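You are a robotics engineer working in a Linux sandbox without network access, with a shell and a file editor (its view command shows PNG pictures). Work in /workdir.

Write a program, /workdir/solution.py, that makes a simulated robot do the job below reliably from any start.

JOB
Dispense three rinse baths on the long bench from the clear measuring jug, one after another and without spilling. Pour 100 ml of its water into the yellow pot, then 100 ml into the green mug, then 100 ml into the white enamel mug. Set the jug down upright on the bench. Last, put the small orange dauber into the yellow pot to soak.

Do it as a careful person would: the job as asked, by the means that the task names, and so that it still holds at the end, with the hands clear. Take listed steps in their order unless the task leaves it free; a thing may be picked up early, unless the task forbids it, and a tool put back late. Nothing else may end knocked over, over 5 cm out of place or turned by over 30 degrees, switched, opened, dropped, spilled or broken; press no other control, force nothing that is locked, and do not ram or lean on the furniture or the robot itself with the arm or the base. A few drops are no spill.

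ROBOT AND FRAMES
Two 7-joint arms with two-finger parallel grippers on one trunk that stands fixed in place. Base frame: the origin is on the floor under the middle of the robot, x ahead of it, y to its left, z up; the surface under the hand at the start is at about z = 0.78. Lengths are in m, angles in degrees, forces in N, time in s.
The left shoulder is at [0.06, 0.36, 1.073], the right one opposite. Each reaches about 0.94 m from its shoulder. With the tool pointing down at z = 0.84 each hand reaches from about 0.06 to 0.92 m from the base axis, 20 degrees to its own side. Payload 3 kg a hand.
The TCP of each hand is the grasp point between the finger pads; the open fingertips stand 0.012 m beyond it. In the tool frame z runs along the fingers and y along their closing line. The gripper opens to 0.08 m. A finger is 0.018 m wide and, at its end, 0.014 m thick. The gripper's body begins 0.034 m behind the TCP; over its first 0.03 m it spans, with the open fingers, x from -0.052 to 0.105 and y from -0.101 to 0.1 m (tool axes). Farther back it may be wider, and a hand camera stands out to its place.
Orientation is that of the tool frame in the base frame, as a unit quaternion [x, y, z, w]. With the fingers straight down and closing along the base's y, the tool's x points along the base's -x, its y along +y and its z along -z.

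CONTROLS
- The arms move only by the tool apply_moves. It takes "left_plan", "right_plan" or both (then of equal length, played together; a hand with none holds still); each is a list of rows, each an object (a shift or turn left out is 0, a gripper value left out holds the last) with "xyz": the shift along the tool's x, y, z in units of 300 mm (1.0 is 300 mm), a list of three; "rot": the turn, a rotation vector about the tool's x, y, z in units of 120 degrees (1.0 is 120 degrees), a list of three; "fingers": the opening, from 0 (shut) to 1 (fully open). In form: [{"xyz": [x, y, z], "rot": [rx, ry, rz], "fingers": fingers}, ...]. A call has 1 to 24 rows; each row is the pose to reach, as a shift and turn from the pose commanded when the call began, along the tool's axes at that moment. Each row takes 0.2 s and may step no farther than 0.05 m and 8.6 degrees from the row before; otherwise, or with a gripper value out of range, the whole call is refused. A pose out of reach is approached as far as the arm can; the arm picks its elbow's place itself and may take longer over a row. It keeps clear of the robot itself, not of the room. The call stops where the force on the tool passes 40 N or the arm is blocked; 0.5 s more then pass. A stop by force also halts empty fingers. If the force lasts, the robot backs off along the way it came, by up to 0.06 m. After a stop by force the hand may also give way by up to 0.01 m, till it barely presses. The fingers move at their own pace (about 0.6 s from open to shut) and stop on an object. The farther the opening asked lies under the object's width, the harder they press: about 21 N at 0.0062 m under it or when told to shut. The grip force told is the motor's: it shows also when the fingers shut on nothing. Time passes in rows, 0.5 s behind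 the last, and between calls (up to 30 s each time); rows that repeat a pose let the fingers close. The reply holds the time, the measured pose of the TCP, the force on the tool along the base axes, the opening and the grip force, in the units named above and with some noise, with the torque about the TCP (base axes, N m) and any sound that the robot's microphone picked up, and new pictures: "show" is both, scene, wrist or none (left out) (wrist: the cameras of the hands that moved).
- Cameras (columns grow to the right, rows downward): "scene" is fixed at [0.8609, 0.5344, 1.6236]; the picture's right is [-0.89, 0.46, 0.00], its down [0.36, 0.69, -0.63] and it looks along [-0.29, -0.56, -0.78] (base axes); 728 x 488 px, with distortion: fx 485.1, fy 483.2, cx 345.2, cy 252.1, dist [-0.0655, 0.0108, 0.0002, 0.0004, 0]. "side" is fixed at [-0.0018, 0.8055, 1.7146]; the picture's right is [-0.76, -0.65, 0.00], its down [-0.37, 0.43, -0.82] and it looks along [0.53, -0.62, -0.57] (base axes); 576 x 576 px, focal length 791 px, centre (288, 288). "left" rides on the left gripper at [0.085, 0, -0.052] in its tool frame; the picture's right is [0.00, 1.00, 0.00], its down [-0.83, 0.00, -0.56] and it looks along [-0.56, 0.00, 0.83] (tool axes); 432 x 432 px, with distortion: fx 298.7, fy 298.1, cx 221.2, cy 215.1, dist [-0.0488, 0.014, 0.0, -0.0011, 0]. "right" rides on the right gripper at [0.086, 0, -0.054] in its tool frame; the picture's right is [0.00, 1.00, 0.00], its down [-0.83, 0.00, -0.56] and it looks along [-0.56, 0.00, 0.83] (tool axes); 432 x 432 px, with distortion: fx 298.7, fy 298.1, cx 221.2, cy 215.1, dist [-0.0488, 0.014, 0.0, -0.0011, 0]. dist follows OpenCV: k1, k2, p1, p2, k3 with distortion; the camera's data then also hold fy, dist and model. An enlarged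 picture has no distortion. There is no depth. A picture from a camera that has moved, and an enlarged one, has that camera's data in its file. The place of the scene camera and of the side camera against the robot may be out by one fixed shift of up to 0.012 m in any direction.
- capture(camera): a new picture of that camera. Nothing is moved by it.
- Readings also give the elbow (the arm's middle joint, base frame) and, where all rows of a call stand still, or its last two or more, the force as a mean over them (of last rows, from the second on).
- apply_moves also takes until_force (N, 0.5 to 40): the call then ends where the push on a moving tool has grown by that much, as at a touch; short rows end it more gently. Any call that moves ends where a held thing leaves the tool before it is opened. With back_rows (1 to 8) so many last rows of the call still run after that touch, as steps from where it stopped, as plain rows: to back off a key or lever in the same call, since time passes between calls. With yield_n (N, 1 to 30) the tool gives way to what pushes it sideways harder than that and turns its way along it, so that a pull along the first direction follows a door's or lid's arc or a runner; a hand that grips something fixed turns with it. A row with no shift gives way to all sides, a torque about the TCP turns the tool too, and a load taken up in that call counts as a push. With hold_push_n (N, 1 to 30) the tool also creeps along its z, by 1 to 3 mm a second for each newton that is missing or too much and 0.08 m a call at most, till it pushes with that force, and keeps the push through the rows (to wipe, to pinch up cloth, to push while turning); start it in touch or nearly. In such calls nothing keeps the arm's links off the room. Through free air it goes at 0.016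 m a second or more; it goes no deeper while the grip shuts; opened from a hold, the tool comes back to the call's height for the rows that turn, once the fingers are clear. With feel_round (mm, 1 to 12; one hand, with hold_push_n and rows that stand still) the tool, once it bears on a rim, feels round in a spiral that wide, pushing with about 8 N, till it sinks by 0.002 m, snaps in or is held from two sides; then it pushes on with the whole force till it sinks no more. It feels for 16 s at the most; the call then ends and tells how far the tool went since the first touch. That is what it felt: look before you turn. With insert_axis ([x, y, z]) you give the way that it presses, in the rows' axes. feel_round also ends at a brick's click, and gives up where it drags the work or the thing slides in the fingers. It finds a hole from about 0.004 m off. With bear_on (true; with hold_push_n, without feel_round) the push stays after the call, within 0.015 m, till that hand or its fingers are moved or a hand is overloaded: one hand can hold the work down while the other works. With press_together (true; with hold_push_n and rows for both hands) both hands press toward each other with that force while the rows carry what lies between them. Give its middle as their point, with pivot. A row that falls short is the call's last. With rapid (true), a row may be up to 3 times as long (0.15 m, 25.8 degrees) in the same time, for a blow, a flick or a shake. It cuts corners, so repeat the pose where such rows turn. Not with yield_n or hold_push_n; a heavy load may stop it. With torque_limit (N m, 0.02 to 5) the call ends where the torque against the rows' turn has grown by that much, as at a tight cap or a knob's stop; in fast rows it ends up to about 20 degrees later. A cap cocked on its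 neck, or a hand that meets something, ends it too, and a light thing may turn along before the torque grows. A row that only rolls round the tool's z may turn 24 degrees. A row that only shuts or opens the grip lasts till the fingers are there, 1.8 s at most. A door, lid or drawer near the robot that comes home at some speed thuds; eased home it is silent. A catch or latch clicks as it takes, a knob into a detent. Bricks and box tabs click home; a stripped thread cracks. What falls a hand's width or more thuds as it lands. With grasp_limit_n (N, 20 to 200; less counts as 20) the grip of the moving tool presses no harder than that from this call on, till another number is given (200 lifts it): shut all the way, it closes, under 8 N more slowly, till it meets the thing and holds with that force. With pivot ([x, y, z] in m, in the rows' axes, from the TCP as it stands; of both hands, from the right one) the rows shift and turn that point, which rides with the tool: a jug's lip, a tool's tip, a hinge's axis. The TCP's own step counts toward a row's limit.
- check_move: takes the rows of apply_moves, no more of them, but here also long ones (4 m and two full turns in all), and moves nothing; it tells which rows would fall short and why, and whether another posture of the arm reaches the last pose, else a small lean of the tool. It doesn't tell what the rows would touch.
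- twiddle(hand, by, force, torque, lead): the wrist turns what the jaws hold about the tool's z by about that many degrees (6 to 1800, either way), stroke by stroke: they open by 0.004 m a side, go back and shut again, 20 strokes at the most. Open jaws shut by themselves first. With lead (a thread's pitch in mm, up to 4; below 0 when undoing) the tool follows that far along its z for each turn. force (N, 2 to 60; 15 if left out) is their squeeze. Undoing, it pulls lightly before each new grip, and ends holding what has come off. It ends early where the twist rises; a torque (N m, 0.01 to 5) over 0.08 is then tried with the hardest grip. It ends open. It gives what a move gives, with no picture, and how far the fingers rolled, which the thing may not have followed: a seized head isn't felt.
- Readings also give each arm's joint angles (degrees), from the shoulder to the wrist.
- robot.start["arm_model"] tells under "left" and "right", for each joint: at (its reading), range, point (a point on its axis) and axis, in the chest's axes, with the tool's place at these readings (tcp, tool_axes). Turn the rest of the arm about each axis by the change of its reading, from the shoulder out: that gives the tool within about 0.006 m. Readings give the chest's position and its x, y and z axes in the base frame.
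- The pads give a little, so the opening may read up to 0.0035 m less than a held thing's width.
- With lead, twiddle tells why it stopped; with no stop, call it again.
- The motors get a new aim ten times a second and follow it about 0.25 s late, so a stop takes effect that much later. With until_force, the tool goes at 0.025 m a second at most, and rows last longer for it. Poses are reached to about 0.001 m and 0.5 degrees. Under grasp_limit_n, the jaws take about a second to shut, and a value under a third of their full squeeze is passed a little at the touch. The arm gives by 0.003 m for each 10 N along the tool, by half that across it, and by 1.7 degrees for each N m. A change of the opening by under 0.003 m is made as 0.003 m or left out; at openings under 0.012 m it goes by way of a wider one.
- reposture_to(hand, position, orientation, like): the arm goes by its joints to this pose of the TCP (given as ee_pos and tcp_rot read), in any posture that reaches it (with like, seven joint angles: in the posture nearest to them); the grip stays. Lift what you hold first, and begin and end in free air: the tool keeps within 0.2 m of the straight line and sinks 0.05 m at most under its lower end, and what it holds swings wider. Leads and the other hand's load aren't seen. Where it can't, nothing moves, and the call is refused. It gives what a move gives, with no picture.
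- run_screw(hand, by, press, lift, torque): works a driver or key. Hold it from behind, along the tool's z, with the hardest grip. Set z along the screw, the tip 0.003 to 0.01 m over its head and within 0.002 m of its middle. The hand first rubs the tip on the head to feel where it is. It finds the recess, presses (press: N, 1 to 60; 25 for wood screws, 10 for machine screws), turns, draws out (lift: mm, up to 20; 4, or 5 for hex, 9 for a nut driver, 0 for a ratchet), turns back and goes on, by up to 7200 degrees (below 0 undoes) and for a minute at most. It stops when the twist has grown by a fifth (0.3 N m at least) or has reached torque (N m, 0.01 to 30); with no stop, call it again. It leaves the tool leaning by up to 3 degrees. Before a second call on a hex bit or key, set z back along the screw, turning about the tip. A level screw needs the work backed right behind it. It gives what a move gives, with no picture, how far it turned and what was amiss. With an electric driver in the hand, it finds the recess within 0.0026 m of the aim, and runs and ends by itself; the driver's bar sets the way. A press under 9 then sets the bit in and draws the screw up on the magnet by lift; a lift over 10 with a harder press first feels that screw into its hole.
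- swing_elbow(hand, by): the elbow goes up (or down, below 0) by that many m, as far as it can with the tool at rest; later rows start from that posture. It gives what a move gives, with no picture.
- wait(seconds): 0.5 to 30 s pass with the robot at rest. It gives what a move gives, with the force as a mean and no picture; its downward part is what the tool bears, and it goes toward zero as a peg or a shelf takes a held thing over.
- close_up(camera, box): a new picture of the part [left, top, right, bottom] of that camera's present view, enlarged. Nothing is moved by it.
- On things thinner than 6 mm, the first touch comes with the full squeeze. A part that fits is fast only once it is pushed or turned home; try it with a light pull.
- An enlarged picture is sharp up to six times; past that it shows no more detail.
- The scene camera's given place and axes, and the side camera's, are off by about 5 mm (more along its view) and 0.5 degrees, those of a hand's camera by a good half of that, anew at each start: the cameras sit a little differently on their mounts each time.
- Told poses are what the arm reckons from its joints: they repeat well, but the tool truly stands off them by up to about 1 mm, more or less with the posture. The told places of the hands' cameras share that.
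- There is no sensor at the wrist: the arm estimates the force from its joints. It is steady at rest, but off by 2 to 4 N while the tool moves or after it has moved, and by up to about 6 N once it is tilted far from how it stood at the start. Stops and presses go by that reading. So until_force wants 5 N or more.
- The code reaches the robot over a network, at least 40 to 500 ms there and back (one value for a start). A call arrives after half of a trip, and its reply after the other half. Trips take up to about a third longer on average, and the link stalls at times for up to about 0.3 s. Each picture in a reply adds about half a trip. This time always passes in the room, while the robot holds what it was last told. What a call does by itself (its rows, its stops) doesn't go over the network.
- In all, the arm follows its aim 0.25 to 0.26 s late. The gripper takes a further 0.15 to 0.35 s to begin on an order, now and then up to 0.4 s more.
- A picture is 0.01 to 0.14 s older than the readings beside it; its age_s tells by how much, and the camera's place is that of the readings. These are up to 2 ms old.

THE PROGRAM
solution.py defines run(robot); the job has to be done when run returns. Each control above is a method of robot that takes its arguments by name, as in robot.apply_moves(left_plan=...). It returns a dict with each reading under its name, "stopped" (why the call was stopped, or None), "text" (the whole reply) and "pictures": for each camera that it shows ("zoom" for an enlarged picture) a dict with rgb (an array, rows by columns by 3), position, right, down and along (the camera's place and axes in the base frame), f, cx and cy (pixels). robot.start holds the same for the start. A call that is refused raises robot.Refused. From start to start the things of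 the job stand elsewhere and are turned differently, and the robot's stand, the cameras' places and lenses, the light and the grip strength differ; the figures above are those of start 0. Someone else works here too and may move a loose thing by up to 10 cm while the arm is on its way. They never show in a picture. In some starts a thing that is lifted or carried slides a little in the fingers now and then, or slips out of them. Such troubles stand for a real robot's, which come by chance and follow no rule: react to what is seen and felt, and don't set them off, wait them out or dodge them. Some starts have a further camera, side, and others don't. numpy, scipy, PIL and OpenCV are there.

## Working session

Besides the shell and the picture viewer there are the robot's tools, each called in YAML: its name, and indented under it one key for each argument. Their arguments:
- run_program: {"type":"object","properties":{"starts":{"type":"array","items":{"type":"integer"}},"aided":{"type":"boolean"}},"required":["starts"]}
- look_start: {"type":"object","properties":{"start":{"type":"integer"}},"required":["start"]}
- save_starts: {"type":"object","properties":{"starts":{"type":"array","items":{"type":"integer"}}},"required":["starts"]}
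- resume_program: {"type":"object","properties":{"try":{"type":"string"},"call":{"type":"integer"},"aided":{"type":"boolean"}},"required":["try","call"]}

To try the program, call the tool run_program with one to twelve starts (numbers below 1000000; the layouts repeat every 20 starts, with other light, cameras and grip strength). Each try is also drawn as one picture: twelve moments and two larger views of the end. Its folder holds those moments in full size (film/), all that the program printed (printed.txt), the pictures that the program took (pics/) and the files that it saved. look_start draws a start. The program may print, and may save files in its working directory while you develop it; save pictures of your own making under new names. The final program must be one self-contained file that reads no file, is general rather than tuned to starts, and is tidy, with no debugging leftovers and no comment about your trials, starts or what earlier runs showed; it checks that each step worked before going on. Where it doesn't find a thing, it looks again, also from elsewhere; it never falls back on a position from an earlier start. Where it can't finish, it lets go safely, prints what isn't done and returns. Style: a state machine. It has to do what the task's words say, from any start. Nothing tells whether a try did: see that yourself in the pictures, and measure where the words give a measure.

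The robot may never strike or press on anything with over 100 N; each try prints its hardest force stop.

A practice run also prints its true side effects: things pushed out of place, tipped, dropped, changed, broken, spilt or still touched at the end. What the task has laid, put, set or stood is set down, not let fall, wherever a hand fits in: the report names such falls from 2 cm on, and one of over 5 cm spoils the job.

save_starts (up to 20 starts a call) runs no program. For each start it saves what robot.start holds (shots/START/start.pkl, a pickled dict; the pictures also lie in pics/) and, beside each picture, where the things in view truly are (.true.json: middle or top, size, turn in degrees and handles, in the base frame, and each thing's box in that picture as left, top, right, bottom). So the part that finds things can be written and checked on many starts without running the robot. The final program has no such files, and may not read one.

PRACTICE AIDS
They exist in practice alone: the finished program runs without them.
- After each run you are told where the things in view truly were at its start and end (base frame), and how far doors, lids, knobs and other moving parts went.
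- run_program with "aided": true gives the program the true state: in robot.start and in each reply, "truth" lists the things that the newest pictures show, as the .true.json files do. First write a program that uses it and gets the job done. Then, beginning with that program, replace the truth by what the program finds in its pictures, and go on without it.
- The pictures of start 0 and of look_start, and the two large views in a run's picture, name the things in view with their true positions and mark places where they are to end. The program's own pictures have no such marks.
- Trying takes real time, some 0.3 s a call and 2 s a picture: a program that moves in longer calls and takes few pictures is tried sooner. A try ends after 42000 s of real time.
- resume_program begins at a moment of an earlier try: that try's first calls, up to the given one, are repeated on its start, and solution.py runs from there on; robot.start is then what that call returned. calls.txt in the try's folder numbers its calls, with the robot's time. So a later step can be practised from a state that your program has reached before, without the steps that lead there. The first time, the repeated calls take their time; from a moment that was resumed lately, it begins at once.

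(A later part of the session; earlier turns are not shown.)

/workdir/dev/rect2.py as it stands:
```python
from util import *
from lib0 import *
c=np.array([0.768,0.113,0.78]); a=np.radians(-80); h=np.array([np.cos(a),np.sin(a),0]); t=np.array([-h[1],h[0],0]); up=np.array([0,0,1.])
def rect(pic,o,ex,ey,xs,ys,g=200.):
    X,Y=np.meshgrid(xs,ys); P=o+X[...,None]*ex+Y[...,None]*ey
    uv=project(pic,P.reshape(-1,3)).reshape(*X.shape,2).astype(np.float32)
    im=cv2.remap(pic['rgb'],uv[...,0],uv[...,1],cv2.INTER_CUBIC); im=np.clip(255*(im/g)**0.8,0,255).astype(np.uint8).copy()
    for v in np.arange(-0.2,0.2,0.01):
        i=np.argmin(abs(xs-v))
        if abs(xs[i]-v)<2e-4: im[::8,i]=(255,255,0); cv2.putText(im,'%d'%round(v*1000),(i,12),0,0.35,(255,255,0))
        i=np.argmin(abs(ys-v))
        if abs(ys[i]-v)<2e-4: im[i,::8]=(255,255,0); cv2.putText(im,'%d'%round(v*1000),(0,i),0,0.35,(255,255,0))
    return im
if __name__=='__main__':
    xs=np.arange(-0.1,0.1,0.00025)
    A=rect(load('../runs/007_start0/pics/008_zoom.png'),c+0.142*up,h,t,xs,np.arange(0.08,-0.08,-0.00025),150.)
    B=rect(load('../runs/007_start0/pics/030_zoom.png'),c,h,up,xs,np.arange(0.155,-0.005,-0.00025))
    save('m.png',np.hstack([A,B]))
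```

```bash
cd /workdir; cat dev/util.py dev/fit0.py dev/fitjug.py dev/fitcups.py
```

```text
import json,glob,pickle,sys,os
import numpy as np, cv2
from PIL import Image
def load(path):
    p=json.load(open(path.replace('.png','.json')))
    p={k:(np.array(v) if isinstance(v,list) else v) for k,v in p.items()}
    p['rgb']=np.array(Image.open(path).convert('RGB')); return p
def start(s): return pickle.load(open(f'/workdir/shots/{s}/start.pkl','rb'))
def true(s):
    T={}
    for f in glob.glob(f'/workdir/shots/{s}/pics/*.true.json'):
        for t in json.load(open(f))['things']: T[t['name']]=t
    return T
def save(path,rgb): Image.fromarray(np.clip(rgb,0,255).astype(np.uint8)).save(path)
from util import *
from lib0 import *
from scipy.ndimage import gaussian_filter1d
def prep(pic):
    if 'log' not in pic: pic['log']=cv2.GaussianBlur(np.log(pic['rgb'].astype(np.float32)+25),(0,0),0.7)
    return pic['log']
def profiles(pic,P,T,offs):
    uv=project(pic,P); t=project(pic,P+1e-4*T)-uv; t/=np.linalg.norm(t,axis=1,keepdims=True); n=np.stack([-t[:,1],t[:,0]],1)
    acc=0
    for k in (-2,0,2):
        g=(uv[:,None]+n[:,None]*offs[None,:,None]+k*t[:,None]).astype(np.float32)
        acc=acc+cv2.remap(prep(pic),g[...,0],g[...,1],cv2.INTER_LINEAR,borderMode=cv2.BORDER_REPLICATE)/3
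    return uv,n,acc
def fit(model,x0,sig,pics,sigmas,camf=None,verbose=False):
    """model(x,pic)->list of (P,T,kind); camf(x,i,pic)->pic"""
    x=np.array(x0,float); sig=np.array(sig,float); x0=x.copy()
    for s in sigmas:
        H=np.diag(1/sig**2); b=(x0-x)/sig**2; out=[]
        for i,p0 in enumerate(pics):
            prep(p0); pic=camf(x,i,p0) if camf else p0
            cur=model(x,pic); P=np.vstack([c[0] for c in cur])
            uv0=project(pic,P); Js=[]
            for k in range(len(x)):
                xx=x.copy(); e=sig[k]*1e-3; xx[k]+=e; pk=camf(xx,i,p0) if camf else p0
                Js.append((project(pk,np.vstack([c[0] for c in model(xx,pk)]))-uv0)/e)
            Js=np.stack(Js,-1); j=0
            for P,T,kind in cur:
                ppm=pic['f']/np.mean((P-pic['position'])@pic['along']); sp=max(s*ppm,0.8)
                offs=np.arange(-int(3*sp+6),int(3*sp+6)+0.1,0.5)
                uv,n,pr=profiles(pic,P,T,offs)
                if kind=='ridge': r=np.clip(-gaussian_filter1d(pr.mean(2),2*max(0.0008*ppm,0.8),axis=1,order=2)*(2*max(0.0008*ppm,0.8))**2,0,None)
                else: r=np.linalg.norm(gaussian_filter1d(pr,1.5,axis=1,order=1),axis=2)*1.5
                r=r**2; r=r/(r.max(1,keepdims=True)+0.02**2)
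                w=r*np.exp(-0.5*(offs/sp)**2); W=w.sum(1)+1e-9; t=(w*offs).sum(1)/W; c=w.max(1)
                Hh,Ww=pic['rgb'].shape[:2]; c=c*((uv>2)&(uv<[Ww-3,Hh-3])).all(1)
                J=np.einsum('nk,nkp->np',n,Js[j:j+len(P)]); j+=len(P)
                wt=c/sp**2; H+=J.T@(J*wt[:,None]); b+=J.T@(wt*t); out.append((i,kind,uv,n,t,c,ppm))
        x=x+np.linalg.solve(H,b)
    return x,out,H
def draw(pics,out,scale=1.5):
    ims=[cv2.resize(np.clip(p['rgb']*1.3,0,255).astype(np.uint8),None,fx=scale,fy=scale,interpolation=cv2.INTER_CUBIC) for p in pics]
    for i,kind,uv,n,t,c,ppm in out:
        for u,cc in zip(uv,c):
            if abs(u).max()<3000: cv2.circle(ims[i],(int(((u[0]+0.5)*scale-0.5)*16),int(((u[1]+.5)*scale-.5)*16)),14,(0,255,0) if cc>0.4 else (255,60,60),-1,cv2.LINE_AA,4)
    return ims
def tile(ims,cols):
    h=max(i.shape[0] for i in ims); w=max(i.shape[1] for i in ims); rows=(len(ims)+cols-1)//cols
    W=np.zeros((rows*h,cols*w,3),np.uint8)
    for k,i in enumerate(ims): W[k//cols*h:k//cols*h+i.shape[0],k%cols*w:k%cols*w+i.shape[1]]=i
    return W
def ring(r,z,a):
    return np.stack([r*np.cos(a),r*np.sin(a),z+0*a],1),np.stack([-np.sin(a),np.cos(a),0*a],1)
def shifted(pic,d):
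    A=np.stack([pic['right'],pic['down'],pic['along']],1); B=A@Rot.from_rotvec(d[3:]).as_matrix()
    return dict(pic,position=pic['position']+A@d[:3],right=B[:,0],down=B[:,1],along=B[:,2])
def sides(eye,r0,r1,z0,z1,zs):
    # outline of a cone seen from eye (object frame)
    k=(r1-r0)/(z1-z0); D=np.hypot(*eye[:2]); a0=np.arctan2(eye[1],eye[0]); da=np.arccos(np.clip((r0+k*(eye[2]-z0))/D,-1,1)); out=[]
    for a in (a0-da,a0+da):
        r=r0+k*(zs-z0); out.append((np.stack([r*np.cos(a),r*np.sin(a),zs],1),np.tile([k*np.cos(a),k*np.sin(a),1],(len(zs),1))))
    return np.vstack([o[0] for o in out]),np.vstack([o[1] for o in out])
from fit0 import *
D='../runs/007_start0/pics/'
names=['008','013','019','024','030','035','107','113']; pics=[load(D+n+'_zoom.png') for n in names]; cam=[0]*6+[1]*2
N=['x','y','yaw','R','zr','A','w','dz','rw','zw','rb','zb','ro0','ro1','hr','ht','hw','pw']
x0=[0.765,0.130,np.radians(100),0.0568,0.142,0.012,0.3,0.0,0.052,0.051,0.049,0.004,0.051,0.0575,0.092,0.007,0.011,2.0]
sg=[0.003,0.003,0.02,0.002,0.003,0.003,0.1,0.003,0.002,0.004,0.002,0.002,0.002,0.002,0.003,0.002,0.002,0.5]
x0+= [0]*12; sg+=([0.002]*3+[0.004]*3)*2
def camf(x,i,p): return shifted(p,x[18+6*cam[i]:24+6*cam[i]])
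def model(x,pic,base=[None]):
    v=dict(zip(N,x)); R=Rot.from_euler('z',v['yaw']).as_matrix(); o=np.array([v['x'],v['y'],0.78]); eye=R.T@(pic['position']-o)
    def rim(a):
        b=np.exp(-0.5*abs(a/v['w'])**v['pw']); return ring(v['R']+v['A']*b,v['zr']+v['dz']*b,a)[0]
    a=np.linspace(-np.pi,np.pi,120,endpoint=False); C=[(rim(a),(rim(a+1e-3)-rim(a))*2e4,'ridge')]
    a0=np.arctan2(eye[1],eye[0])
    C.append((*ring(v['rw'],v['zw'],a[::2]),'step'))
    C.append((*ring(v['rb'],v['zb'],a0+np.linspace(-1.1,1.1,24)),'step'))
    C.append((*sides(eye,v['ro0'],v['ro1'],0,0.142,np.linspace(0.06,0.11,10)),'step'))
    zs=np.linspace(0.045,0.105,10); d=unit(eye[:2]-[-v['hr'],0]); n=np.array([-d[1],d[0]]); ax=np.array([v['ht'],v['hw']]); e=ax**2*n/np.linalg.norm(ax*n)
    for sgn in (1,-1): C.append((np.stack([-v['hr']+sgn*e[0]+0*zs,sgn*e[1]+0*zs,zs],1),np.tile([0,0,1.],(10,1)),'step'))
    return [(o+P@R.T,T@R.T,k) for P,T,k in C]
x,out,H=fit(model,x0,sg,pics,[0.004,0.003,0.002,0.002,0.0015,0.001,0.001,0.0007,0.0007,0.0005,0.0005,0.0005,0.0005],camf)
for n,a,s in zip(N+['c']*12,x,np.sqrt(np.diag(np.linalg.inv(H)))): print(n,round(a,5),round(s,5),end='; ')
np.save('jugfit.npy',x)
save('m.png',tile(draw(pics,out,1.1),4))
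# scale marks
v=dict(zip(N,x)); R=Rot.from_euler('z',v['yaw']).as_matrix(); o=np.array([v['x'],v['y'],0.78])
for i in (4,5,3):
    pic=camf(x,i,pics[i]); zs=np.arange(0,0.142,0.0001); A,Z=np.meshgrid(np.radians(np.arange(60,120,0.5)),zs); r=v['ro0']+(v['ro1']-v['ro0'])*Z/0.142
    P=np.stack([r*np.cos(A),r*np.sin(A),Z],-1)@R.T+o; uv=project(pic,P.reshape(-1,3)).reshape(*A.shape,2).astype(np.float32)
    im=cv2.remap(pic['rgb'],uv[...,0],uv[...,1],cv2.INTER_LINEAR).astype(float); red=(im[...,0]-im[...,1])
    from scipy.signal import find_peaks
    cols=np.array([len(find_peaks(gaussian_filter1d(red[:,j],3),prominence=15)[0]) for j in range(red.shape[1])])
    js=np.where(cols==8)[0][:16]; pr=gaussian_filter1d(red[:,js].mean(1),3); print('\n',js*0.5+60,np.round(zs[find_peaks(pr,prominence=12)[0]],4))
from fit0 import *
from rect2 import rect
D='../runs/007_start0/pics/'
xj=np.load('jugfit.npy'); M={'l':xj[18:24]+[0,0,-0.0046,0,0,0],'r':xj[24:30]+[0,0,-0.0046,0,0,0]}
ims=[]
for name,fs,cam,c,p0 in (('enamel',['041','046','052'],'l',[0.556,0.166],[0.043,0.079,0.039,0.079,0.039,0.040,0.036,0.005]),('mug',['058','063','069'],'l',[0.489,0.033],[0.039,0.093,0.036,0.095,0.037,0.039,0.033,0.008]),('pot',['079','084','090'],'r',[0.719,-0.147],[0.0372,0.1,0.034,0.1,0.033,0.037,0.03,0.006])):
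    pics=[shifted(load(D+f+'_zoom.png'),M[cam]) for f in fs]
    def model(x,pic):
        o=np.array([x[0],x[1],0.78]); ro,zo,ri,zi,r0,r1,rf,zf=x[2:]; eye=pic['position']-o; a0=np.arctan2(eye[1],eye[0]); a=np.linspace(-np.pi,np.pi,60,endpoint=False)
        C=[(*ring(ro,zo,a0+np.pi+np.linspace(-1.6,1.6,30)),'step'),(*ring(ri,zi,a),'step'),(*sides(eye,r0,r1,0,zi,np.linspace(0.015,zi-0.025,10)),'step')]
        if eye[2]>2*np.hypot(*eye[:2]): C.append((*ring(rf,zf,a0+np.pi+np.linspace(-1.3,1.3,30)),'step'))
        return [(o+P,T,k) for P,T,k in C]
    x,out,H=fit(model,c+p0,[0.003]*10,pics,[0.002,0.0015,0.001,0.001,0.0007,0.0005,0.0005,0.0004])
    print(name,np.round(x,4)); ims+=draw(pics,out,0.9)
    if name!='pot':
        a=np.radians(1 if name=='enamel' else -19); pp=pics[1]; ims.append(cv2.resize(rect(pp,np.array([x[0],x[1],0.78]),np.array([np.cos(a),np.sin(a),0]),UP,np.arange(-0.01,0.1,0.00025),np.arange(0.105,-0.005,-0.00025)),(388,388)))
p=shifted(load(D+'102_zoom.png'),M['r']); o=np.array([0.639,-0.093,0.78]); e=p['position']-o; t=unit(np.cross(UP,e))
ims.append(cv2.resize(rect(p,o,t,UP,np.arange(-0.04,0.04,0.0002),np.arange(0.068,-0.012,-0.0002)),(388,388)))
save('m.png',tile(ims,4))
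```

```bash
cd /workdir; cat dev/fing2.py dev/fitall.py dev/mont.py dev/summ.py; python3 dev/summ.py 0 1 2 3 4 5 6 7 8 9 10 11 12 13 14 15 16 17 18 19
```

```text
from fit0 import *
def toolpic(st,side):
    p=st['pictures'][side]; R=Rot.from_quat(st[side+'_tcp_rot']).as_matrix()
    return dict(p,position=R.T@(p['position']-st[side+'_ee_pos']),right=R.T@p['right'],down=R.T@p['down'],along=R.T@p['along'])
def fingers(m,half=0.04):
    yA,yB,zB,xA=m; C=[]; t=np.linspace(0,1,10)
    for s in (1,-1):
        C.append((np.stack([xA+0*t,s*(half+yA)+0*t,-0.005+0.012*t],1),np.tile([0,0,1.],(10,1)),'step'))
        C.append((np.stack([-0.007+0.014*t,s*(half+yB)+0*t,zB+0*t],1),np.tile([1.,0,0],(10,1)),'step'))
    return C
if __name__=='__main__':
    m=np.array([0.0085,0.0075,-0.007,0.0088]); pics=[toolpic(start(s),side) for s in range(20) for side in ('left','right')]
    print(np.round([p['position'] for p in pics[:12]],4).tolist())
    ims=[]; X=[]
    for p in pics:
        x,out,H=fit(lambda x,pic:fingers(m),np.zeros(6),[0.003]*3+[0.003]*3,[p],[0.0015,0.0015,0.001,0.001,0.0007,0.0005,0.0003,0.0003],lambda x,i,p:shifted(p,x)); X.append(x)
        im=draw([p],out,2)[0]; ims.append(np.hstack([im[550:750,60:290],im[550:750,610:840]]))
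    X=np.array(X); print(np.round(X*1000,1)[:8]); print('mean',X.mean(0)*1000,'sd',X.std(0)*1000)
    save('m.png',tile(ims[:16],4))
from fit0 import *
from fing2 import toolpic,fingers
import itertools
def coarse(p,m):
    C=fingers(m); P=np.vstack([c[0] for c in C]); out=np.sign(P[:,1:2])*[0,0.0012,0]; g=prep(p).mean(2); best=None
    D=np.array(list(itertools.product(np.arange(-7,7.1,1),np.arange(-7,7.1,1),np.arange(-12,12.1,1.5))))*1e-3
    A=np.stack([p['right'],p['down'],p['along']],1); S=D@A.T
    def val(Q):
        uv=project(p,(Q[None]-S[:,None]).reshape(-1,3)).reshape(len(D),-1,2).astype(np.float32); return cv2.remap(g,uv[...,0],uv[...,1],cv2.INTER_LINEAR,borderMode=cv2.BORDER_REPLICATE)
    sc=np.clip(val(P+out)-val(P-out),-1,0.7).mean(1); return D[np.argmax(sc)],sc.max()
def calib(p,m):
    d,sc=coarse(p,m)
    return fit(lambda x,pic:fingers(m),np.r_[d,0,0,0],[0.003]*3+[1e-4,1e-4,0.003],[p],[0.0007,0.0005,0.0003,0.0003,0.0002],lambda x,i,p:shifted(p,x))[0],sc
if __name__=='__main__':
    pics=[toolpic(start(s),side) for s in range(20) for side in ('left','right')]
    for m in ([0.0085,0.0075,-0.007,0.0088],):
        r=[calib(p,np.array(m)) for p in pics]; X=np.array([a for a,b in r]); print(np.round(X*1000,1)[:4]); print('mean',X.mean(0)*1000,'sd',X.std(0)*1000,min(b for a,b in r)); print(np.round(X[:,:3].T*1000,1))
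import sys
from PIL import Image, ImageDraw
out=sys.argv[1]; cols=int(sys.argv[2]); sz=int(sys.argv[3]); fs=sys.argv[4:]
ims=[Image.open(f).convert('RGB') for f in fs]
rows=(len(ims)+cols-1)//cols
hh=max(int(im.height*sz/max(im.size)) for im in ims)
W=Image.new('RGB',(cols*sz,rows*hh))
for i,(im,f) in enumerate(zip(ims,fs)):
    s=sz/max(im.size); im=im.resize((int(im.width*s),int(im.height*s)),Image.LANCZOS)
    ImageDraw.Draw(im).text((3,3),'/'.join(f.split('/')[-3:]).replace('pics/','').replace('.png',''),fill=(255,255,0))
    W.paste(im,((i%cols)*sz,(i//cols)*hh))
W.save(out)
import json,glob,pickle,sys
import numpy as np
for s in map(int,sys.argv[1:]):
    st=pickle.load(open(f'shots/{s}/start.pkl','rb'))
    T={}
    for f in glob.glob(f'shots/{s}/pics/*.true.json'):
        for t in json.load(open(f))['things']: T[t['name']]=t
    print('start',s,list(st['pictures']),'L',st['left_ee_pos'],'R',st['right_ee_pos'],'chest',st['chest position'],'scene',st['pictures']['scene']['position'])
    for n,t in sorted(T.items()):
        print('    ',n,t.get('centre',t.get('top')),t['size'],t['yaw'],t.get('foot_top_z'),t.get('handles'))
start 0 ['scene', 'right', 'left', 'side'] L [0.553, 0.2856, 1.148] R [0.6007, -0.1958, 1.1445] chest [0.0001, 0.0001, 1.0728] scene [0.8609 0.5344 1.6236]
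     enamel mug [0.572, 0.166, 0.82] [0.118, 0.086, 0.08] 1.0 [0.78, 0.86] [[0.629, 0.167, 0.831]]
     long bench top [0.66, 0.05, 0.78] [0.36, 0.4] -180.0 None None
     mask dauber [0.639, -0.093, 0.807] [0.024, 0.023, 0.054] -153.0 [0.78, 0.834] None
     measuring jug [0.768, 0.113, 0.852] [0.173, 0.12, 0.145] -80.0 [0.78, 0.925] [[0.781, 0.033, 0.86]]
     mug [0.507, 0.027, 0.827] [0.116, 0.078, 0.095] -19.0 [0.78, 0.875] [[0.558, 0.01, 0.835]]
     yellow pot [0.719, -0.147, 0.83] [0.076, 0.074, 0.1] 74.0 [0.78, 0.88] None
start 1 ['scene', 'right', 'left', 'side'] L [0.5976, 0.2059, 1.2102] R [0.545, -0.3335, 1.113] chest [-0.0001, -0.0002, 1.0729] scene [0.826  0.4209 1.5826]
     enamel mug [0.554, 0.148, 0.82] [0.118, 0.086, 0.08] -51.0 [0.78, 0.86] [[0.59, 0.104, 0.831]]
     long bench top [0.56, -0.05, 0.78] [0.36, 0.4] 180.0 None None
     mask dauber [0.472, -0.102, 0.807] [0.024, 0.023, 0.054] 120.0 [0.78, 0.834] None
     measuring jug [0.738, 0.084, 0.852] [0.173, 0.12, 0.145] -1.0 [0.78, 0.925] [[0.818, 0.082, 0.86]]
     mug [0.667, -0.092, 0.827] [0.116, 0.078, 0.095] 124.0 [0.78, 0.875] [[0.637, -0.048, 0.835]]
     power board [0.64, -0.58, 0.813] [0.17, 0.12, 0.027] -87.0 [0.8, 0.827] None
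     yellow pot [0.484, -0.199, 0.83] [0.076, 0.074, 0.1] -54.0 [0.78, 0.88] None
start 2 ['scene', 'right', 'left', 'side'] L [0.5885, 0.2289, 1.219] R [0.5778, -0.3608, 1.1442] chest [-0.0, -0.0, 1.0729] scene [ 0.8377 -0.5542  1.6728]
     enamel mug [0.511, 0.071, 0.82] [0.118, 0.086, 0.08] -64.0 [0.78, 0.86] [[0.535, 0.019, 0.831]]
     long bench top [0.66, 0.0, 0.78] [0.36, 0.4] -180.0 None None
     mask dauber [0.577, -0.098, 0.807] [0.024, 0.023, 0.054] -80.0 [0.78, 0.834] None
     measuring jug [0.83, -0.098, 0.852] [0.173, 0.12, 0.145] -13.0 [0.78, 0.925] [[0.908, -0.117, 0.86]]
     mug [0.694, 0.084, 0.827] [0.116, 0.078, 0.095] -3.0 [0.78, 0.875] [[0.747, 0.082, 0.835]]
     power board [0.74, -0.53, 0.813] [0.17, 0.12, 0.027] -87.0 [0.8, 0.827] None
     yellow pot [0.582, -0.29, 0.83] [0.076, 0.074, 0.1] -175.0 [0.78, 0.88] None
start 3 ['scene', 'right', 'left', 'side'] L [0.5557, 0.2691, 1.1616] R [0.5113, -0.1818, 1.1127] chest [0.0, -0.0001, 1.0731] scene [0.8132 0.5803 1.5945]
     enamel mug [0.463, 0.24, 0.82] [0.118, 0.086, 0.08] -141.0 [0.78, 0.86] [[0.42, 0.204, 0.831]]
     long bench top [0.61, 0.05, 0.78] [0.36, 0.4] -180.0 None None
     mask dauber [0.723, 0.054, 0.807] [0.024, 0.023, 0.054] -32.0 [0.78, 0.834] None
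     measuring jug [0.724, 0.238, 0.852] [0.173, 0.12, 0.145] 15.0 [0.78, 0.925] [[0.802, 0.259, 0.86]]
     mug [0.45, -0.107, 0.827] [0.116, 0.078, 0.095] 166.0 [0.78, 0.875] [[0.398, -0.094, 0.835]]
     yellow pot [0.68, -0.04, 0.83] [0.076, 0.074, 0.1] -2.0 [0.78, 0.88] None
start 4 ['scene', 'right', 'left', 'side'] L [0.4817, 0.218, 1.1638] R [0.5271, -0.2212, 1.1466] chest [0.0, -0.0001, 1.0731] scene [ 0.8644 -0.5318  1.5393]
     enamel mug [0.685, 0.198, 0.82] [0.118, 0.086, 0.08] 176.0 [0.78, 0.86] [[0.628, 0.201, 0.831]]
     long bench top [0.66, 0.0, 0.78] [0.36, 0.4] 180.0 None None
     mask dauber [0.57, -0.172, 0.807] [0.024, 0.023, 0.054] 146.0 [0.78, 0.834] None
     measuring jug [0.798, -0.02, 0.852] [0.173, 0.12, 0.145] -10.0 [0.78, 0.925] [[0.878, -0.034, 0.86]]
     mug [0.507, 0.031, 0.827] [0.116, 0.078, 0.095] -15.0 [0.78, 0.875] [[0.559, 0.017, 0.835]]
     yellow pot [0.666, -0.167, 0.83] [0.076, 0.074, 0.1] 103.0 [0.78, 0.88] None
start 5 ['scene', 'right', 'left', 'side'] L [0.643, 0.2704, 1.2117] R [0.5086, -0.2631, 1.1959] chest [0.0, -0.0, 1.0731] scene [0.5327 0.8792 1.8289]
     enamel mug [0.335, 0.167, 0.82] [0.118, 0.086, 0.08] -166.0 [0.78, 0.86] [[0.279, 0.153, 0.831]]
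     long bench top [0.46, 0.05, 0.78] [0.36, 0.4] 180.0 None None
     mask dauber [0.623, -0.094, 0.807] [0.024, 0.023, 0.054] -103.0 [0.78, 0.834] None
     measuring jug [0.59, 0.036, 0.852] [0.173, 0.12, 0.145] -99.0 [0.78, 0.925] [[0.577, -0.043, 0.86]]
     mug [0.417, -0.024, 0.827] [0.116, 0.078, 0.095] 64.0 [0.78, 0.875] [[0.441, 0.024, 0.835]]
     power board [0.54, -0.48, 0.813] [0.17, 0.12, 0.027] -87.0 [0.8, 0.827] None
     yellow pot [0.372, -0.16, 0.83] [0.076, 0.074, 0.1] -143.0 [0.78, 0.88] None
start 6 ['scene', 'right', 'left', 'side'] L [0.6077, 0.1806, 1.1679] R [0.6006, -0.3497, 1.1868] chest [0.0001, 0.0, 1.073] scene [0.3247 0.5823 1.5504]
     enamel mug [0.539, 0.184, 0.82] [0.118, 0.086, 0.08] 35.0 [0.78, 0.86] [[0.586, 0.217, 0.831]]
     long bench top [0.66, 0.0, 0.78] [0.36, 0.4] 180.0 None None
     mask dauber [0.633, -0.039, 0.807] [0.024, 0.023, 0.054] -9.0 [0.78, 0.834] None
     measuring jug [0.75, 0.101, 0.852] [0.173, 0.12, 0.145] 151.0 [0.78, 0.925] [[0.68, 0.139, 0.86]]
     mug [0.499, -0.037, 0.827] [0.116, 0.078, 0.095] 87.0 [0.78, 0.875] [[0.501, 0.016, 0.835]]
     power board [0.74, -0.53, 0.813] [0.17, 0.12, 0.027] -87.0 [0.8, 0.827] None
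     yellow pot [0.623, -0.196, 0.83] [0.076, 0.074, 0.1] 120.0 [0.78, 0.88] None
start 7 ['scene', 'right', 'left', 'side'] L [0.6293, 0.2754, 1.1937] R [0.594, -0.2368, 1.1165] chest [0.0001, -0.0, 1.073] scene [ 0.8748 -0.4851  1.6131]
     enamel mug [0.58, 0.207, 0.82] [0.118, 0.086, 0.08] -76.0 [0.78, 0.86] [[0.593, 0.152, 0.831]]
     long bench top [0.66, 0.05, 0.78] [0.36, 0.4] -180.0 None None
     mask dauber [0.622, -0.078, 0.807] [0.024, 0.023, 0.054] -51.0 [0.78, 0.834] None
     measuring jug [0.78, -0.026, 0.852] [0.173, 0.12, 0.145] -137.0 [0.78, 0.925] [[0.721, -0.08, 0.86]]
     mug [0.568, 0.027, 0.827] [0.116, 0.078, 0.095] 68.0 [0.78, 0.875] [[0.587, 0.077, 0.835]]
     power board [0.74, -0.48, 0.813] [0.17, 0.12, 0.027] -87.0 [0.8, 0.827] None
     yellow pot [0.569, -0.182, 0.83] [0.076, 0.074, 0.1] -106.0 [0.78, 0.88] None
start 8 ['scene', 'right', 'left', 'side'] L [0.5722, 0.3198, 1.1443] R [0.641, -0.238, 1.1921] chest [-0.0002, -0.0, 1.0729] scene [0.83   0.6112 1.6356]
     enamel mug [0.567, 0.212, 0.82] [0.118, 0.086, 0.08] 147.0 [0.78, 0.86] [[0.52, 0.242, 0.831]]
     long bench top [0.66, 0.05, 0.78] [0.36, 0.4] 180.0 None None
     mask dauber [0.703, -0.053, 0.807] [0.024, 0.023, 0.054] 158.0 [0.78, 0.834] None
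     measuring jug [0.817, 0.266, 0.852] [0.173, 0.12, 0.145] 68.0 [0.78, 0.925] [[0.847, 0.341, 0.86]]
     mug [0.833, 0.066, 0.827] [0.116, 0.078, 0.095] -56.0 [0.78, 0.875] [[0.863, 0.022, 0.835]]
     yellow pot [0.656, -0.202, 0.83] [0.076, 0.074, 0.1] -12.0 [0.78, 0.88] None
start 9 ['scene', 'right', 'left', 'side'] L [0.6723, 0.1842, 1.2] R [0.5171, -0.2434, 1.1756] chest [0.0001, 0.0001, 1.073] scene [0.2906 0.6307 1.4654]
     enamel mug [0.55, 0.208, 0.82] [0.118, 0.086, 0.08] -127.0 [0.78, 0.86] [[0.516, 0.163, 0.831]]
     long bench top [0.66, 0.05, 0.78] [0.36, 0.4] -180.0 None None
     mask dauber [0.836, -0.105, 0.807] [0.024, 0.023, 0.054] -155.0 [0.78, 0.834] None
     measuring jug [0.812, 0.105, 0.852] [0.173, 0.12, 0.145] 33.0 [0.78, 0.925] [[0.879, 0.149, 0.86]]
     mug [0.51, -0.069, 0.827] [0.116, 0.078, 0.095] 174.0 [0.78, 0.875] [[0.457, -0.064, 0.835]]
     yellow pot [0.758, -0.224, 0.83] [0.076, 0.074, 0.1] -48.0 [0.78, 0.88] None
start 10 ['scene', 'right', 'left', 'side'] L [0.5245, 0.2744, 1.1803] R [0.595, -0.2514, 1.2029] chest [0.0, 0.0002, 1.0731] scene [ 0.8506 -0.5052  1.645 ]
     enamel mug [0.502, 0.179, 0.82] [0.118, 0.086, 0.08] -8.0 [0.78, 0.86] [[0.558, 0.172, 0.831]]
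     long bench top [0.66, 0.05, 0.78] [0.36, 0.4] -180.0 None None
     mask dauber [0.632, -0.073, 0.807] [0.024, 0.023, 0.054] 47.0 [0.78, 0.834] None
     measuring jug [0.764, 0.107, 0.852] [0.173, 0.12, 0.145] -74.0 [0.78, 0.925] [[0.786, 0.03, 0.86]]
     mug [0.605, 0.012, 0.827] [0.116, 0.078, 0.095] -6.0 [0.78, 0.875] [[0.658, 0.006, 0.835]]
     yellow pot [0.67, -0.162, 0.83] [0.076, 0.074, 0.1] -45.0 [0.78, 0.88] None
start 11 ['scene', 'right', 'left', 'side'] L [0.6157, 0.2395, 1.1394] R [0.4402, -0.273, 1.2201] chest [0.0001, -0.0001, 1.0731] scene [ 0.8336 -1.0387  1.5904]
     enamel mug [0.536, 0.232, 0.82] [0.118, 0.086, 0.08] 171.0 [0.78, 0.86] [[0.48, 0.241, 0.831]]
     long bench top [0.66, 0.05, 0.78] [0.36, 0.4] 180.0 None None
     mask dauber [0.695, -0.128, 0.807] [0.024, 0.023, 0.054] 157.0 [0.78, 0.834] None
     measuring jug [0.832, -0.062, 0.852] [0.173, 0.12, 0.145] 68.0 [0.78, 0.925] [[0.862, 0.013, 0.86]]
     mug [0.517, 0.078, 0.827] [0.116, 0.078, 0.095] 113.0 [0.78, 0.875] [[0.496, 0.127, 0.835]]
     yellow pot [0.595, -0.242, 0.83] [0.076, 0.074, 0.1] -31.0 [0.78, 0.88] None
start 12 ['scene', 'right', 'left', 'side'] L [0.501, 0.1989, 1.1344] R [0.4823, -0.2506, 1.1848] chest [-0.0, -0.0, 1.073] scene [ 0.9245 -0.8581  1.7453]
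     enamel mug [0.678, 0.139, 0.82] [0.118, 0.086, 0.08] -104.0 [0.78, 0.86] [[0.665, 0.084, 0.831]]
     long bench top [0.71, 0.0, 0.78] [0.36, 0.4] 180.0 None None
     mask dauber [0.614, -0.201, 0.807] [0.024, 0.023, 0.054] 77.0 [0.78, 0.834] None
     measuring jug [0.853, 0.205, 0.852] [0.173, 0.12, 0.145] 49.0 [0.78, 0.925] [[0.906, 0.265, 0.86]]
     mug [0.575, -0.093, 0.827] [0.116, 0.078, 0.095] 67.0 [0.78, 0.875] [[0.596, -0.043, 0.835]]
     yellow pot [0.77, -0.049, 0.83] [0.076, 0.074, 0.1] 150.0 [0.78, 0.88] None
start 13 ['scene', 'right', 'left', 'side'] L [0.5347, 0.2101, 1.134] R [0.5221, -0.1966, 1.1456] chest [-0.0001, -0.0, 1.0728] scene [ 0.8265 -0.676   1.4892]
     enamel mug [0.5, 0.193, 0.82] [0.118, 0.086, 0.08] 100.0 [0.78, 0.86] [[0.491, 0.249, 0.831]]
     long bench top [0.66, 0.05, 0.78] [0.36, 0.4] -180.0 None None
     mask dauber [0.619, -0.05, 0.807] [0.024, 0.023, 0.054] 92.0 [0.78, 0.834] None
     measuring jug [0.802, 0.116, 0.852] [0.173, 0.12, 0.145] 104.0 [0.78, 0.925] [[0.783, 0.194, 0.86]]
     mug [0.513, -0.03, 0.827] [0.116, 0.078, 0.095] -105.0 [0.78, 0.875] [[0.499, -0.082, 0.835]]
     yellow pot [0.824, -0.217, 0.83] [0.076, 0.074, 0.1] -103.0 [0.78, 0.88] None
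start 14 ['scene', 'right', 'left', 'side'] L [0.5675, 0.2118, 1.1787] R [0.5072, -0.2203, 1.1647] chest [-0.0001, -0.0001, 1.073] scene [0.9228 0.7378 1.9001]
     enamel mug [0.572, 0.168, 0.82] [0.118, 0.086, 0.08] 30.0 [0.78, 0.86] [[0.621, 0.197, 0.831]]
     long bench top [0.66, 0.05, 0.78] [0.36, 0.4] -180.0 None None
     mask dauber [0.767, -0.153, 0.807] [0.024, 0.023, 0.054] -161.0 [0.78, 0.834] None
     measuring jug [0.781, 0.196, 0.852] [0.173, 0.12, 0.145] -137.0 [0.78, 0.925] [[0.722, 0.142, 0.86]]
     mug [0.681, -0.029, 0.827] [0.116, 0.078, 0.095] -1.0 [0.78, 0.875] [[0.734, -0.03, 0.835]]
     yellow pot [0.626, -0.167, 0.83] [0.076, 0.074, 0.1] 130.0 [0.78, 0.88] None
start 15 ['scene', 'right', 'left', 'side'] L [0.6433, 0.2631, 1.1598] R [0.5001, -0.2518, 1.1299] chest [-0.0, -0.0, 1.073] scene [0.9287 0.5935 1.5225]
     enamel mug [0.507, 0.206, 0.82] [0.118, 0.086, 0.08] 34.0 [0.78, 0.86] [[0.554, 0.238, 0.831]]
     long bench top [0.66, 0.05, 0.78] [0.36, 0.4] 180.0 None None
     mask dauber [0.819, -0.093, 0.807] [0.024, 0.023, 0.054] 5.0 [0.78, 0.834] None
     measuring jug [0.823, 0.1, 0.852] [0.173, 0.12, 0.145] -179.0 [0.78, 0.925] [[0.743, 0.099, 0.86]]
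     mug [0.561, -0.006, 0.827] [0.116, 0.078, 0.095] 129.0 [0.78, 0.875] [[0.527, 0.035, 0.835]]
     yellow pot [0.529, -0.218, 0.83] [0.076, 0.074, 0.1] -105.0 [0.78, 0.88] None
start 16 ['scene', 'right', 'left', 'side'] L [0.4722, 0.2267, 1.1311] R [0.4798, -0.1834, 1.1897] chest [0.0, 0.0, 1.073] scene [ 0.7705 -0.4732  1.6248]
     enamel mug [0.589, 0.182, 0.82] [0.118, 0.086, 0.08] 100.0 [0.78, 0.86] [[0.58, 0.238, 0.831]]
     long bench top [0.66, 0.05, 0.78] [0.36, 0.4] -180.0 None None
     mask dauber [0.682, 0.043, 0.807] [0.024, 0.023, 0.054] -89.0 [0.78, 0.834] None
     measuring jug [0.839, 0.174, 0.852] [0.173, 0.12, 0.145] 55.0 [0.78, 0.925] [[0.885, 0.24, 0.86]]
     mug [0.813, -0.029, 0.827] [0.116, 0.078, 0.095] -17.0 [0.78, 0.875] [[0.864, -0.045, 0.835]]
     yellow pot [0.599, -0.106, 0.83] [0.076, 0.074, 0.1] -72.0 [0.78, 0.88] None
start 17 ['scene', 'right', 'left', 'side'] L [0.5655, 0.1936, 1.1371] R [0.5982, -0.269, 1.1492] chest [-0.0001, 0.0, 1.073] scene [0.9136 0.5026 1.5706]
     enamel mug [0.51, 0.146, 0.82] [0.118, 0.086, 0.08] 172.0 [0.78, 0.86] [[0.454, 0.154, 0.831]]
     long bench top [0.61, 0.0, 0.78] [0.36, 0.4] 180.0 None None
     mask dauber [0.597, -0.185, 0.807] [0.024, 0.023, 0.054] 41.0 [0.78, 0.834] None
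     measuring jug [0.756, 0.165, 0.852] [0.173, 0.12, 0.145] -71.0 [0.78, 0.925] [[0.781, 0.089, 0.86]]
     mug [0.667, -0.035, 0.827] [0.116, 0.078, 0.095] -9.0 [0.78, 0.875] [[0.72, -0.044, 0.835]]
     power board [0.69, -0.53, 0.813] [0.17, 0.12, 0.027] -87.0 [0.8, 0.827] None
     yellow pot [0.511, -0.288, 0.83] [0.076, 0.074, 0.1] -50.0 [0.78, 0.88] None
start 18 ['scene', 'right', 'left', 'side'] L [0.4847, 0.241, 1.1891] R [0.6401, -0.2437, 1.1448] chest [0.0002, 0.0001, 1.0731] scene [0.7908 0.4606 1.6688]
     enamel mug [0.565, 0.156, 0.82] [0.118, 0.086, 0.08] -100.0 [0.78, 0.86] [[0.555, 0.1, 0.831]]
     long bench top [0.61, 0.05, 0.78] [0.36, 0.4] 180.0 None None
     mask dauber [0.552, -0.103, 0.807] [0.024, 0.023, 0.054] 70.0 [0.78, 0.834] None
     measuring jug [0.726, 0.108, 0.852] [0.173, 0.12, 0.145] -66.0 [0.78, 0.925] [[0.758, 0.035, 0.86]]
     mug [0.522, 0.004, 0.827] [0.116, 0.078, 0.095] 122.0 [0.78, 0.875] [[0.494, 0.049, 0.835]]
     power board [0.69, -0.48, 0.813] [0.17, 0.12, 0.027] -87.0 [0.8, 0.827] None
     yellow pot [0.629, -0.126, 0.83] [0.076, 0.074, 0.1] -75.0 [0.78, 0.88] None
start 19 ['scene', 'right', 'left', 'side'] L [0.5522, 0.2045, 1.1667] R [0.5483, -0.2573, 1.1563] chest [-0.0001, -0.0001, 1.073] scene [ 0.9069 -0.3875  1.674 ]
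     enamel mug [0.557, 0.216, 0.82] [0.118, 0.086, 0.08] -130.0 [0.78, 0.86] [[0.521, 0.172, 0.831]]
     long bench top [0.66, 0.05, 0.78] [0.36, 0.4] -180.0 None None
     mask dauber [0.764, -0.055, 0.807] [0.024, 0.023, 0.054] 51.0 [0.78, 0.834] None
     measuring jug [0.784, 0.116, 0.852] [0.173, 0.12, 0.145] 160.0 [0.78, 0.925] [[0.709, 0.144, 0.86]]
     mug [0.518, 0.053, 0.827] [0.116, 0.078, 0.095] -39.0 [0.78, 0.875] [[0.559, 0.019, 0.835]]
     yellow pot [0.664, -0.205, 0.83] [0.076, 0.074, 0.1] -41.0 [0.78, 0.88] None
```

```bash
cd /workdir; python3 dev/mont.py dev/m.png 4 430 shots/{0,2,8,11}/pics/000_{left,right,scene}.png 2>&1 | tail -1; ls shots/0/pics; cat dev/e4.py dev/e5.py; ls runs/006_start0/pics | head -80
```

```text
000_left.json
000_left.png
000_left.true.json
000_right.json
000_right.png
000_right.true.json
000_scene.json
000_scene.png
000_scene.true.json
000_side.json
000_side.png
000_side.true.json
def run(robot):
    L=Arm(robot,'left'); R=Arm(robot,'right')
    T=truth(robot.start); pot=np.array([0.489,0.033,0.875])
    p,Rm=cam_pose(np.array([0.46,-0.27,1.0]),pot+[0.05,-0.0,0.01],UP)
    R.go([0.45,-0.3,1.15]); repR=R.go(p,Rm,show='wrist'); print(brief(repR,'right'))
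    o,h=jug_truth(robot.start)
    g=o+0.077*h+0.117*UP; Rg=frame(-UP,np.cross(h,UP))
    L.go(g+[0,0,0.1],Rg)
    rep=L.go(g,step=0.015); print(brief(rep,'left'),jt(rep))
    rep=L.grip(0.0,1); rep=robot.wait(seconds=1); print(ft(rep,'left'),jt(rep))
    robot.capture(camera='left')
    for dz in (0.01,0.03,0.12):
        rep=L.go(g+[0,0,dz],step=0.01,ease=True); print(dz,ft(rep,'left'),jt(rep))
    robot.capture(camera='left')
    # jug frame: x toward the spout
    Rj=frame(UP,-h); Rjt=Rj.T@Rg; pjt=Rj.T@(g-o); lip=np.array([0.072,0,0.143])
    az=np.radians(165); d=np.array([np.cos(az),np.sin(az),0])
    def pose(th,lipw):
        Rw=frame(UP,d)@Rot.from_euler('y',th,degrees=True).as_matrix()
        return lipw+Rw@(pjt-lip),Rw@Rjt
    lw=pot-0.012*d+0.02*UP
    rep=L.go(*pose(0,lw+0.15*UP-0.03*d),step=0.02,turn=4,ease=True); print(brief(rep,'left'),jt(rep))
    rep=L.play([pose(42*s,lw+(1-s)*(0.15*UP-0.03*d)) for s in (1-np.cos(np.linspace(0,np.pi,21)[1:]))/2],show='wrist'); print(brief(rep,'left'),jt(rep))
    for th in range(46,66,2):
        rep=L.go(*pose(th,lw),turn=0.5)
        z=zoom(robot,'right',repR['pictures']['right'],pot+[0.05,0,0.0],0.13)
        rep=robot.wait(seconds=2); print(th,ft(rep,'left'),jt(rep),extra(rep))
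    robot.capture(camera='left'); print(truth(robot.capture(camera='right')))
    rep=L.play([pose(64*s,lw+min(1,(1-s)*1.0)**2*(0.15*UP-0.03*d)) for s in (1+np.cos(np.linspace(0,np.pi,25)[1:]))/2],show='wrist'); print(brief(rep,'left'),jt(rep))
    robot.wait(seconds=2); robot.capture(camera='left'); robot.capture(camera='right')
def run(robot):
    A={'left':Arm(robot,'left'),'right':Arm(robot,'right')}
    K={s:Kin(robot.start['arm_model'][s],np.array(robot.start['chest position'])) for s in A}
    T=truth(robot.start)
    def view(side,c,az,el,dist,rad,tag):
        a=A[side]; az,el=np.radians([az,el])
        eye=np.array(c)+dist*np.array([np.cos(az)*np.cos(el),np.sin(az)*np.cos(el),np.sin(el)])
        best=None
        for roll in (0,30,-30,60,-60,90,-90):
            al=unit(np.array(c)-eye); hint=Rot.from_rotvec(al*np.radians(roll)).apply(np.array([-np.cos(az)*np.sin(el),-np.sin(az)*np.sin(el),np.cos(el)]))
            p,R=cam_pose(eye,np.array(c)+hint*dist*0.2,hint)
            low=min((p+R@np.array(v))[2] for v in ([0,.05,.012],[0,-.05,.012],[.105,.03,-.03],[.105,-.03,-.03],[.03,.1,-.034],[.03,-.1,-.034]))
            if low<0.935: continue
            rep=robot.check_move(**{side+'_plan':a.rows([(p,R)])})
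            if 'fall short' not in rep['text']: best=(p,R); break
        if best is None: print('no view',tag); return
        a.go(*best); robot.wait(seconds=0.5)
        rep=robot.capture(camera=side); zoom(robot,side,rep['pictures'][side],c,rad); print(tag,side,roll)
    A['right'].go([0.4,-0.5,1.2])
    o,h=jug_truth(robot.start)
    for az,el in ((170,62),(120,55),(100,30),(140,30),(185,32),(215,45)):
        view('left',o+0.075*UP,az,el,0.31,0.115,'jug')
    for n in ('enamel mug','mug'):
        for az,el in ((170,70),(110,45),(180,35)):
            view('left',T[n]['centre'],az,el,0.28,0.085,n)
    A['left'].go([0.4,0.5,1.2],frame(-UP,[-1,0,0]))
    for n,r in (('yellow pot',0.075),('mask dauber',0.045)):
        for az,el in ((190,72),(250,45),(205,32)):
            view('right',T[n]['centre'],az,el,0.28,r,n)
    for az,el in ((240,55),(255,33)):
        view('right',o+0.075*UP,az,el,0.31,0.115,'jug')
000_left.json
000_left.png
000_right.json
000_right.png
000_scene.json
000_scene.png
000_side.json
000_side.png
002_right.json
002_right.png
010_left.json
010_left.png
015_left.json
015_left.png
019_left.json
019_left.png
022_zoom.json
022_zoom.png
026_zoom.json
026_zoom.png
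030_zoom.json
030_zoom.png
033_zoom.json
033_zoom.png
037_zoom.json
037_zoom.png
041_zoom.json
041_zoom.png
044_zoom.json
044_zoom.png
048_zoom.json
048_zoom.png
052_zoom.json
052_zoom.png
055_zoom.json
055_zoom.png
058_left.json
058_left.png
059_right.json
059_right.png
060_left.json
060_left.png
063_left.json
063_left.png
064_right.json
064_right.png
```

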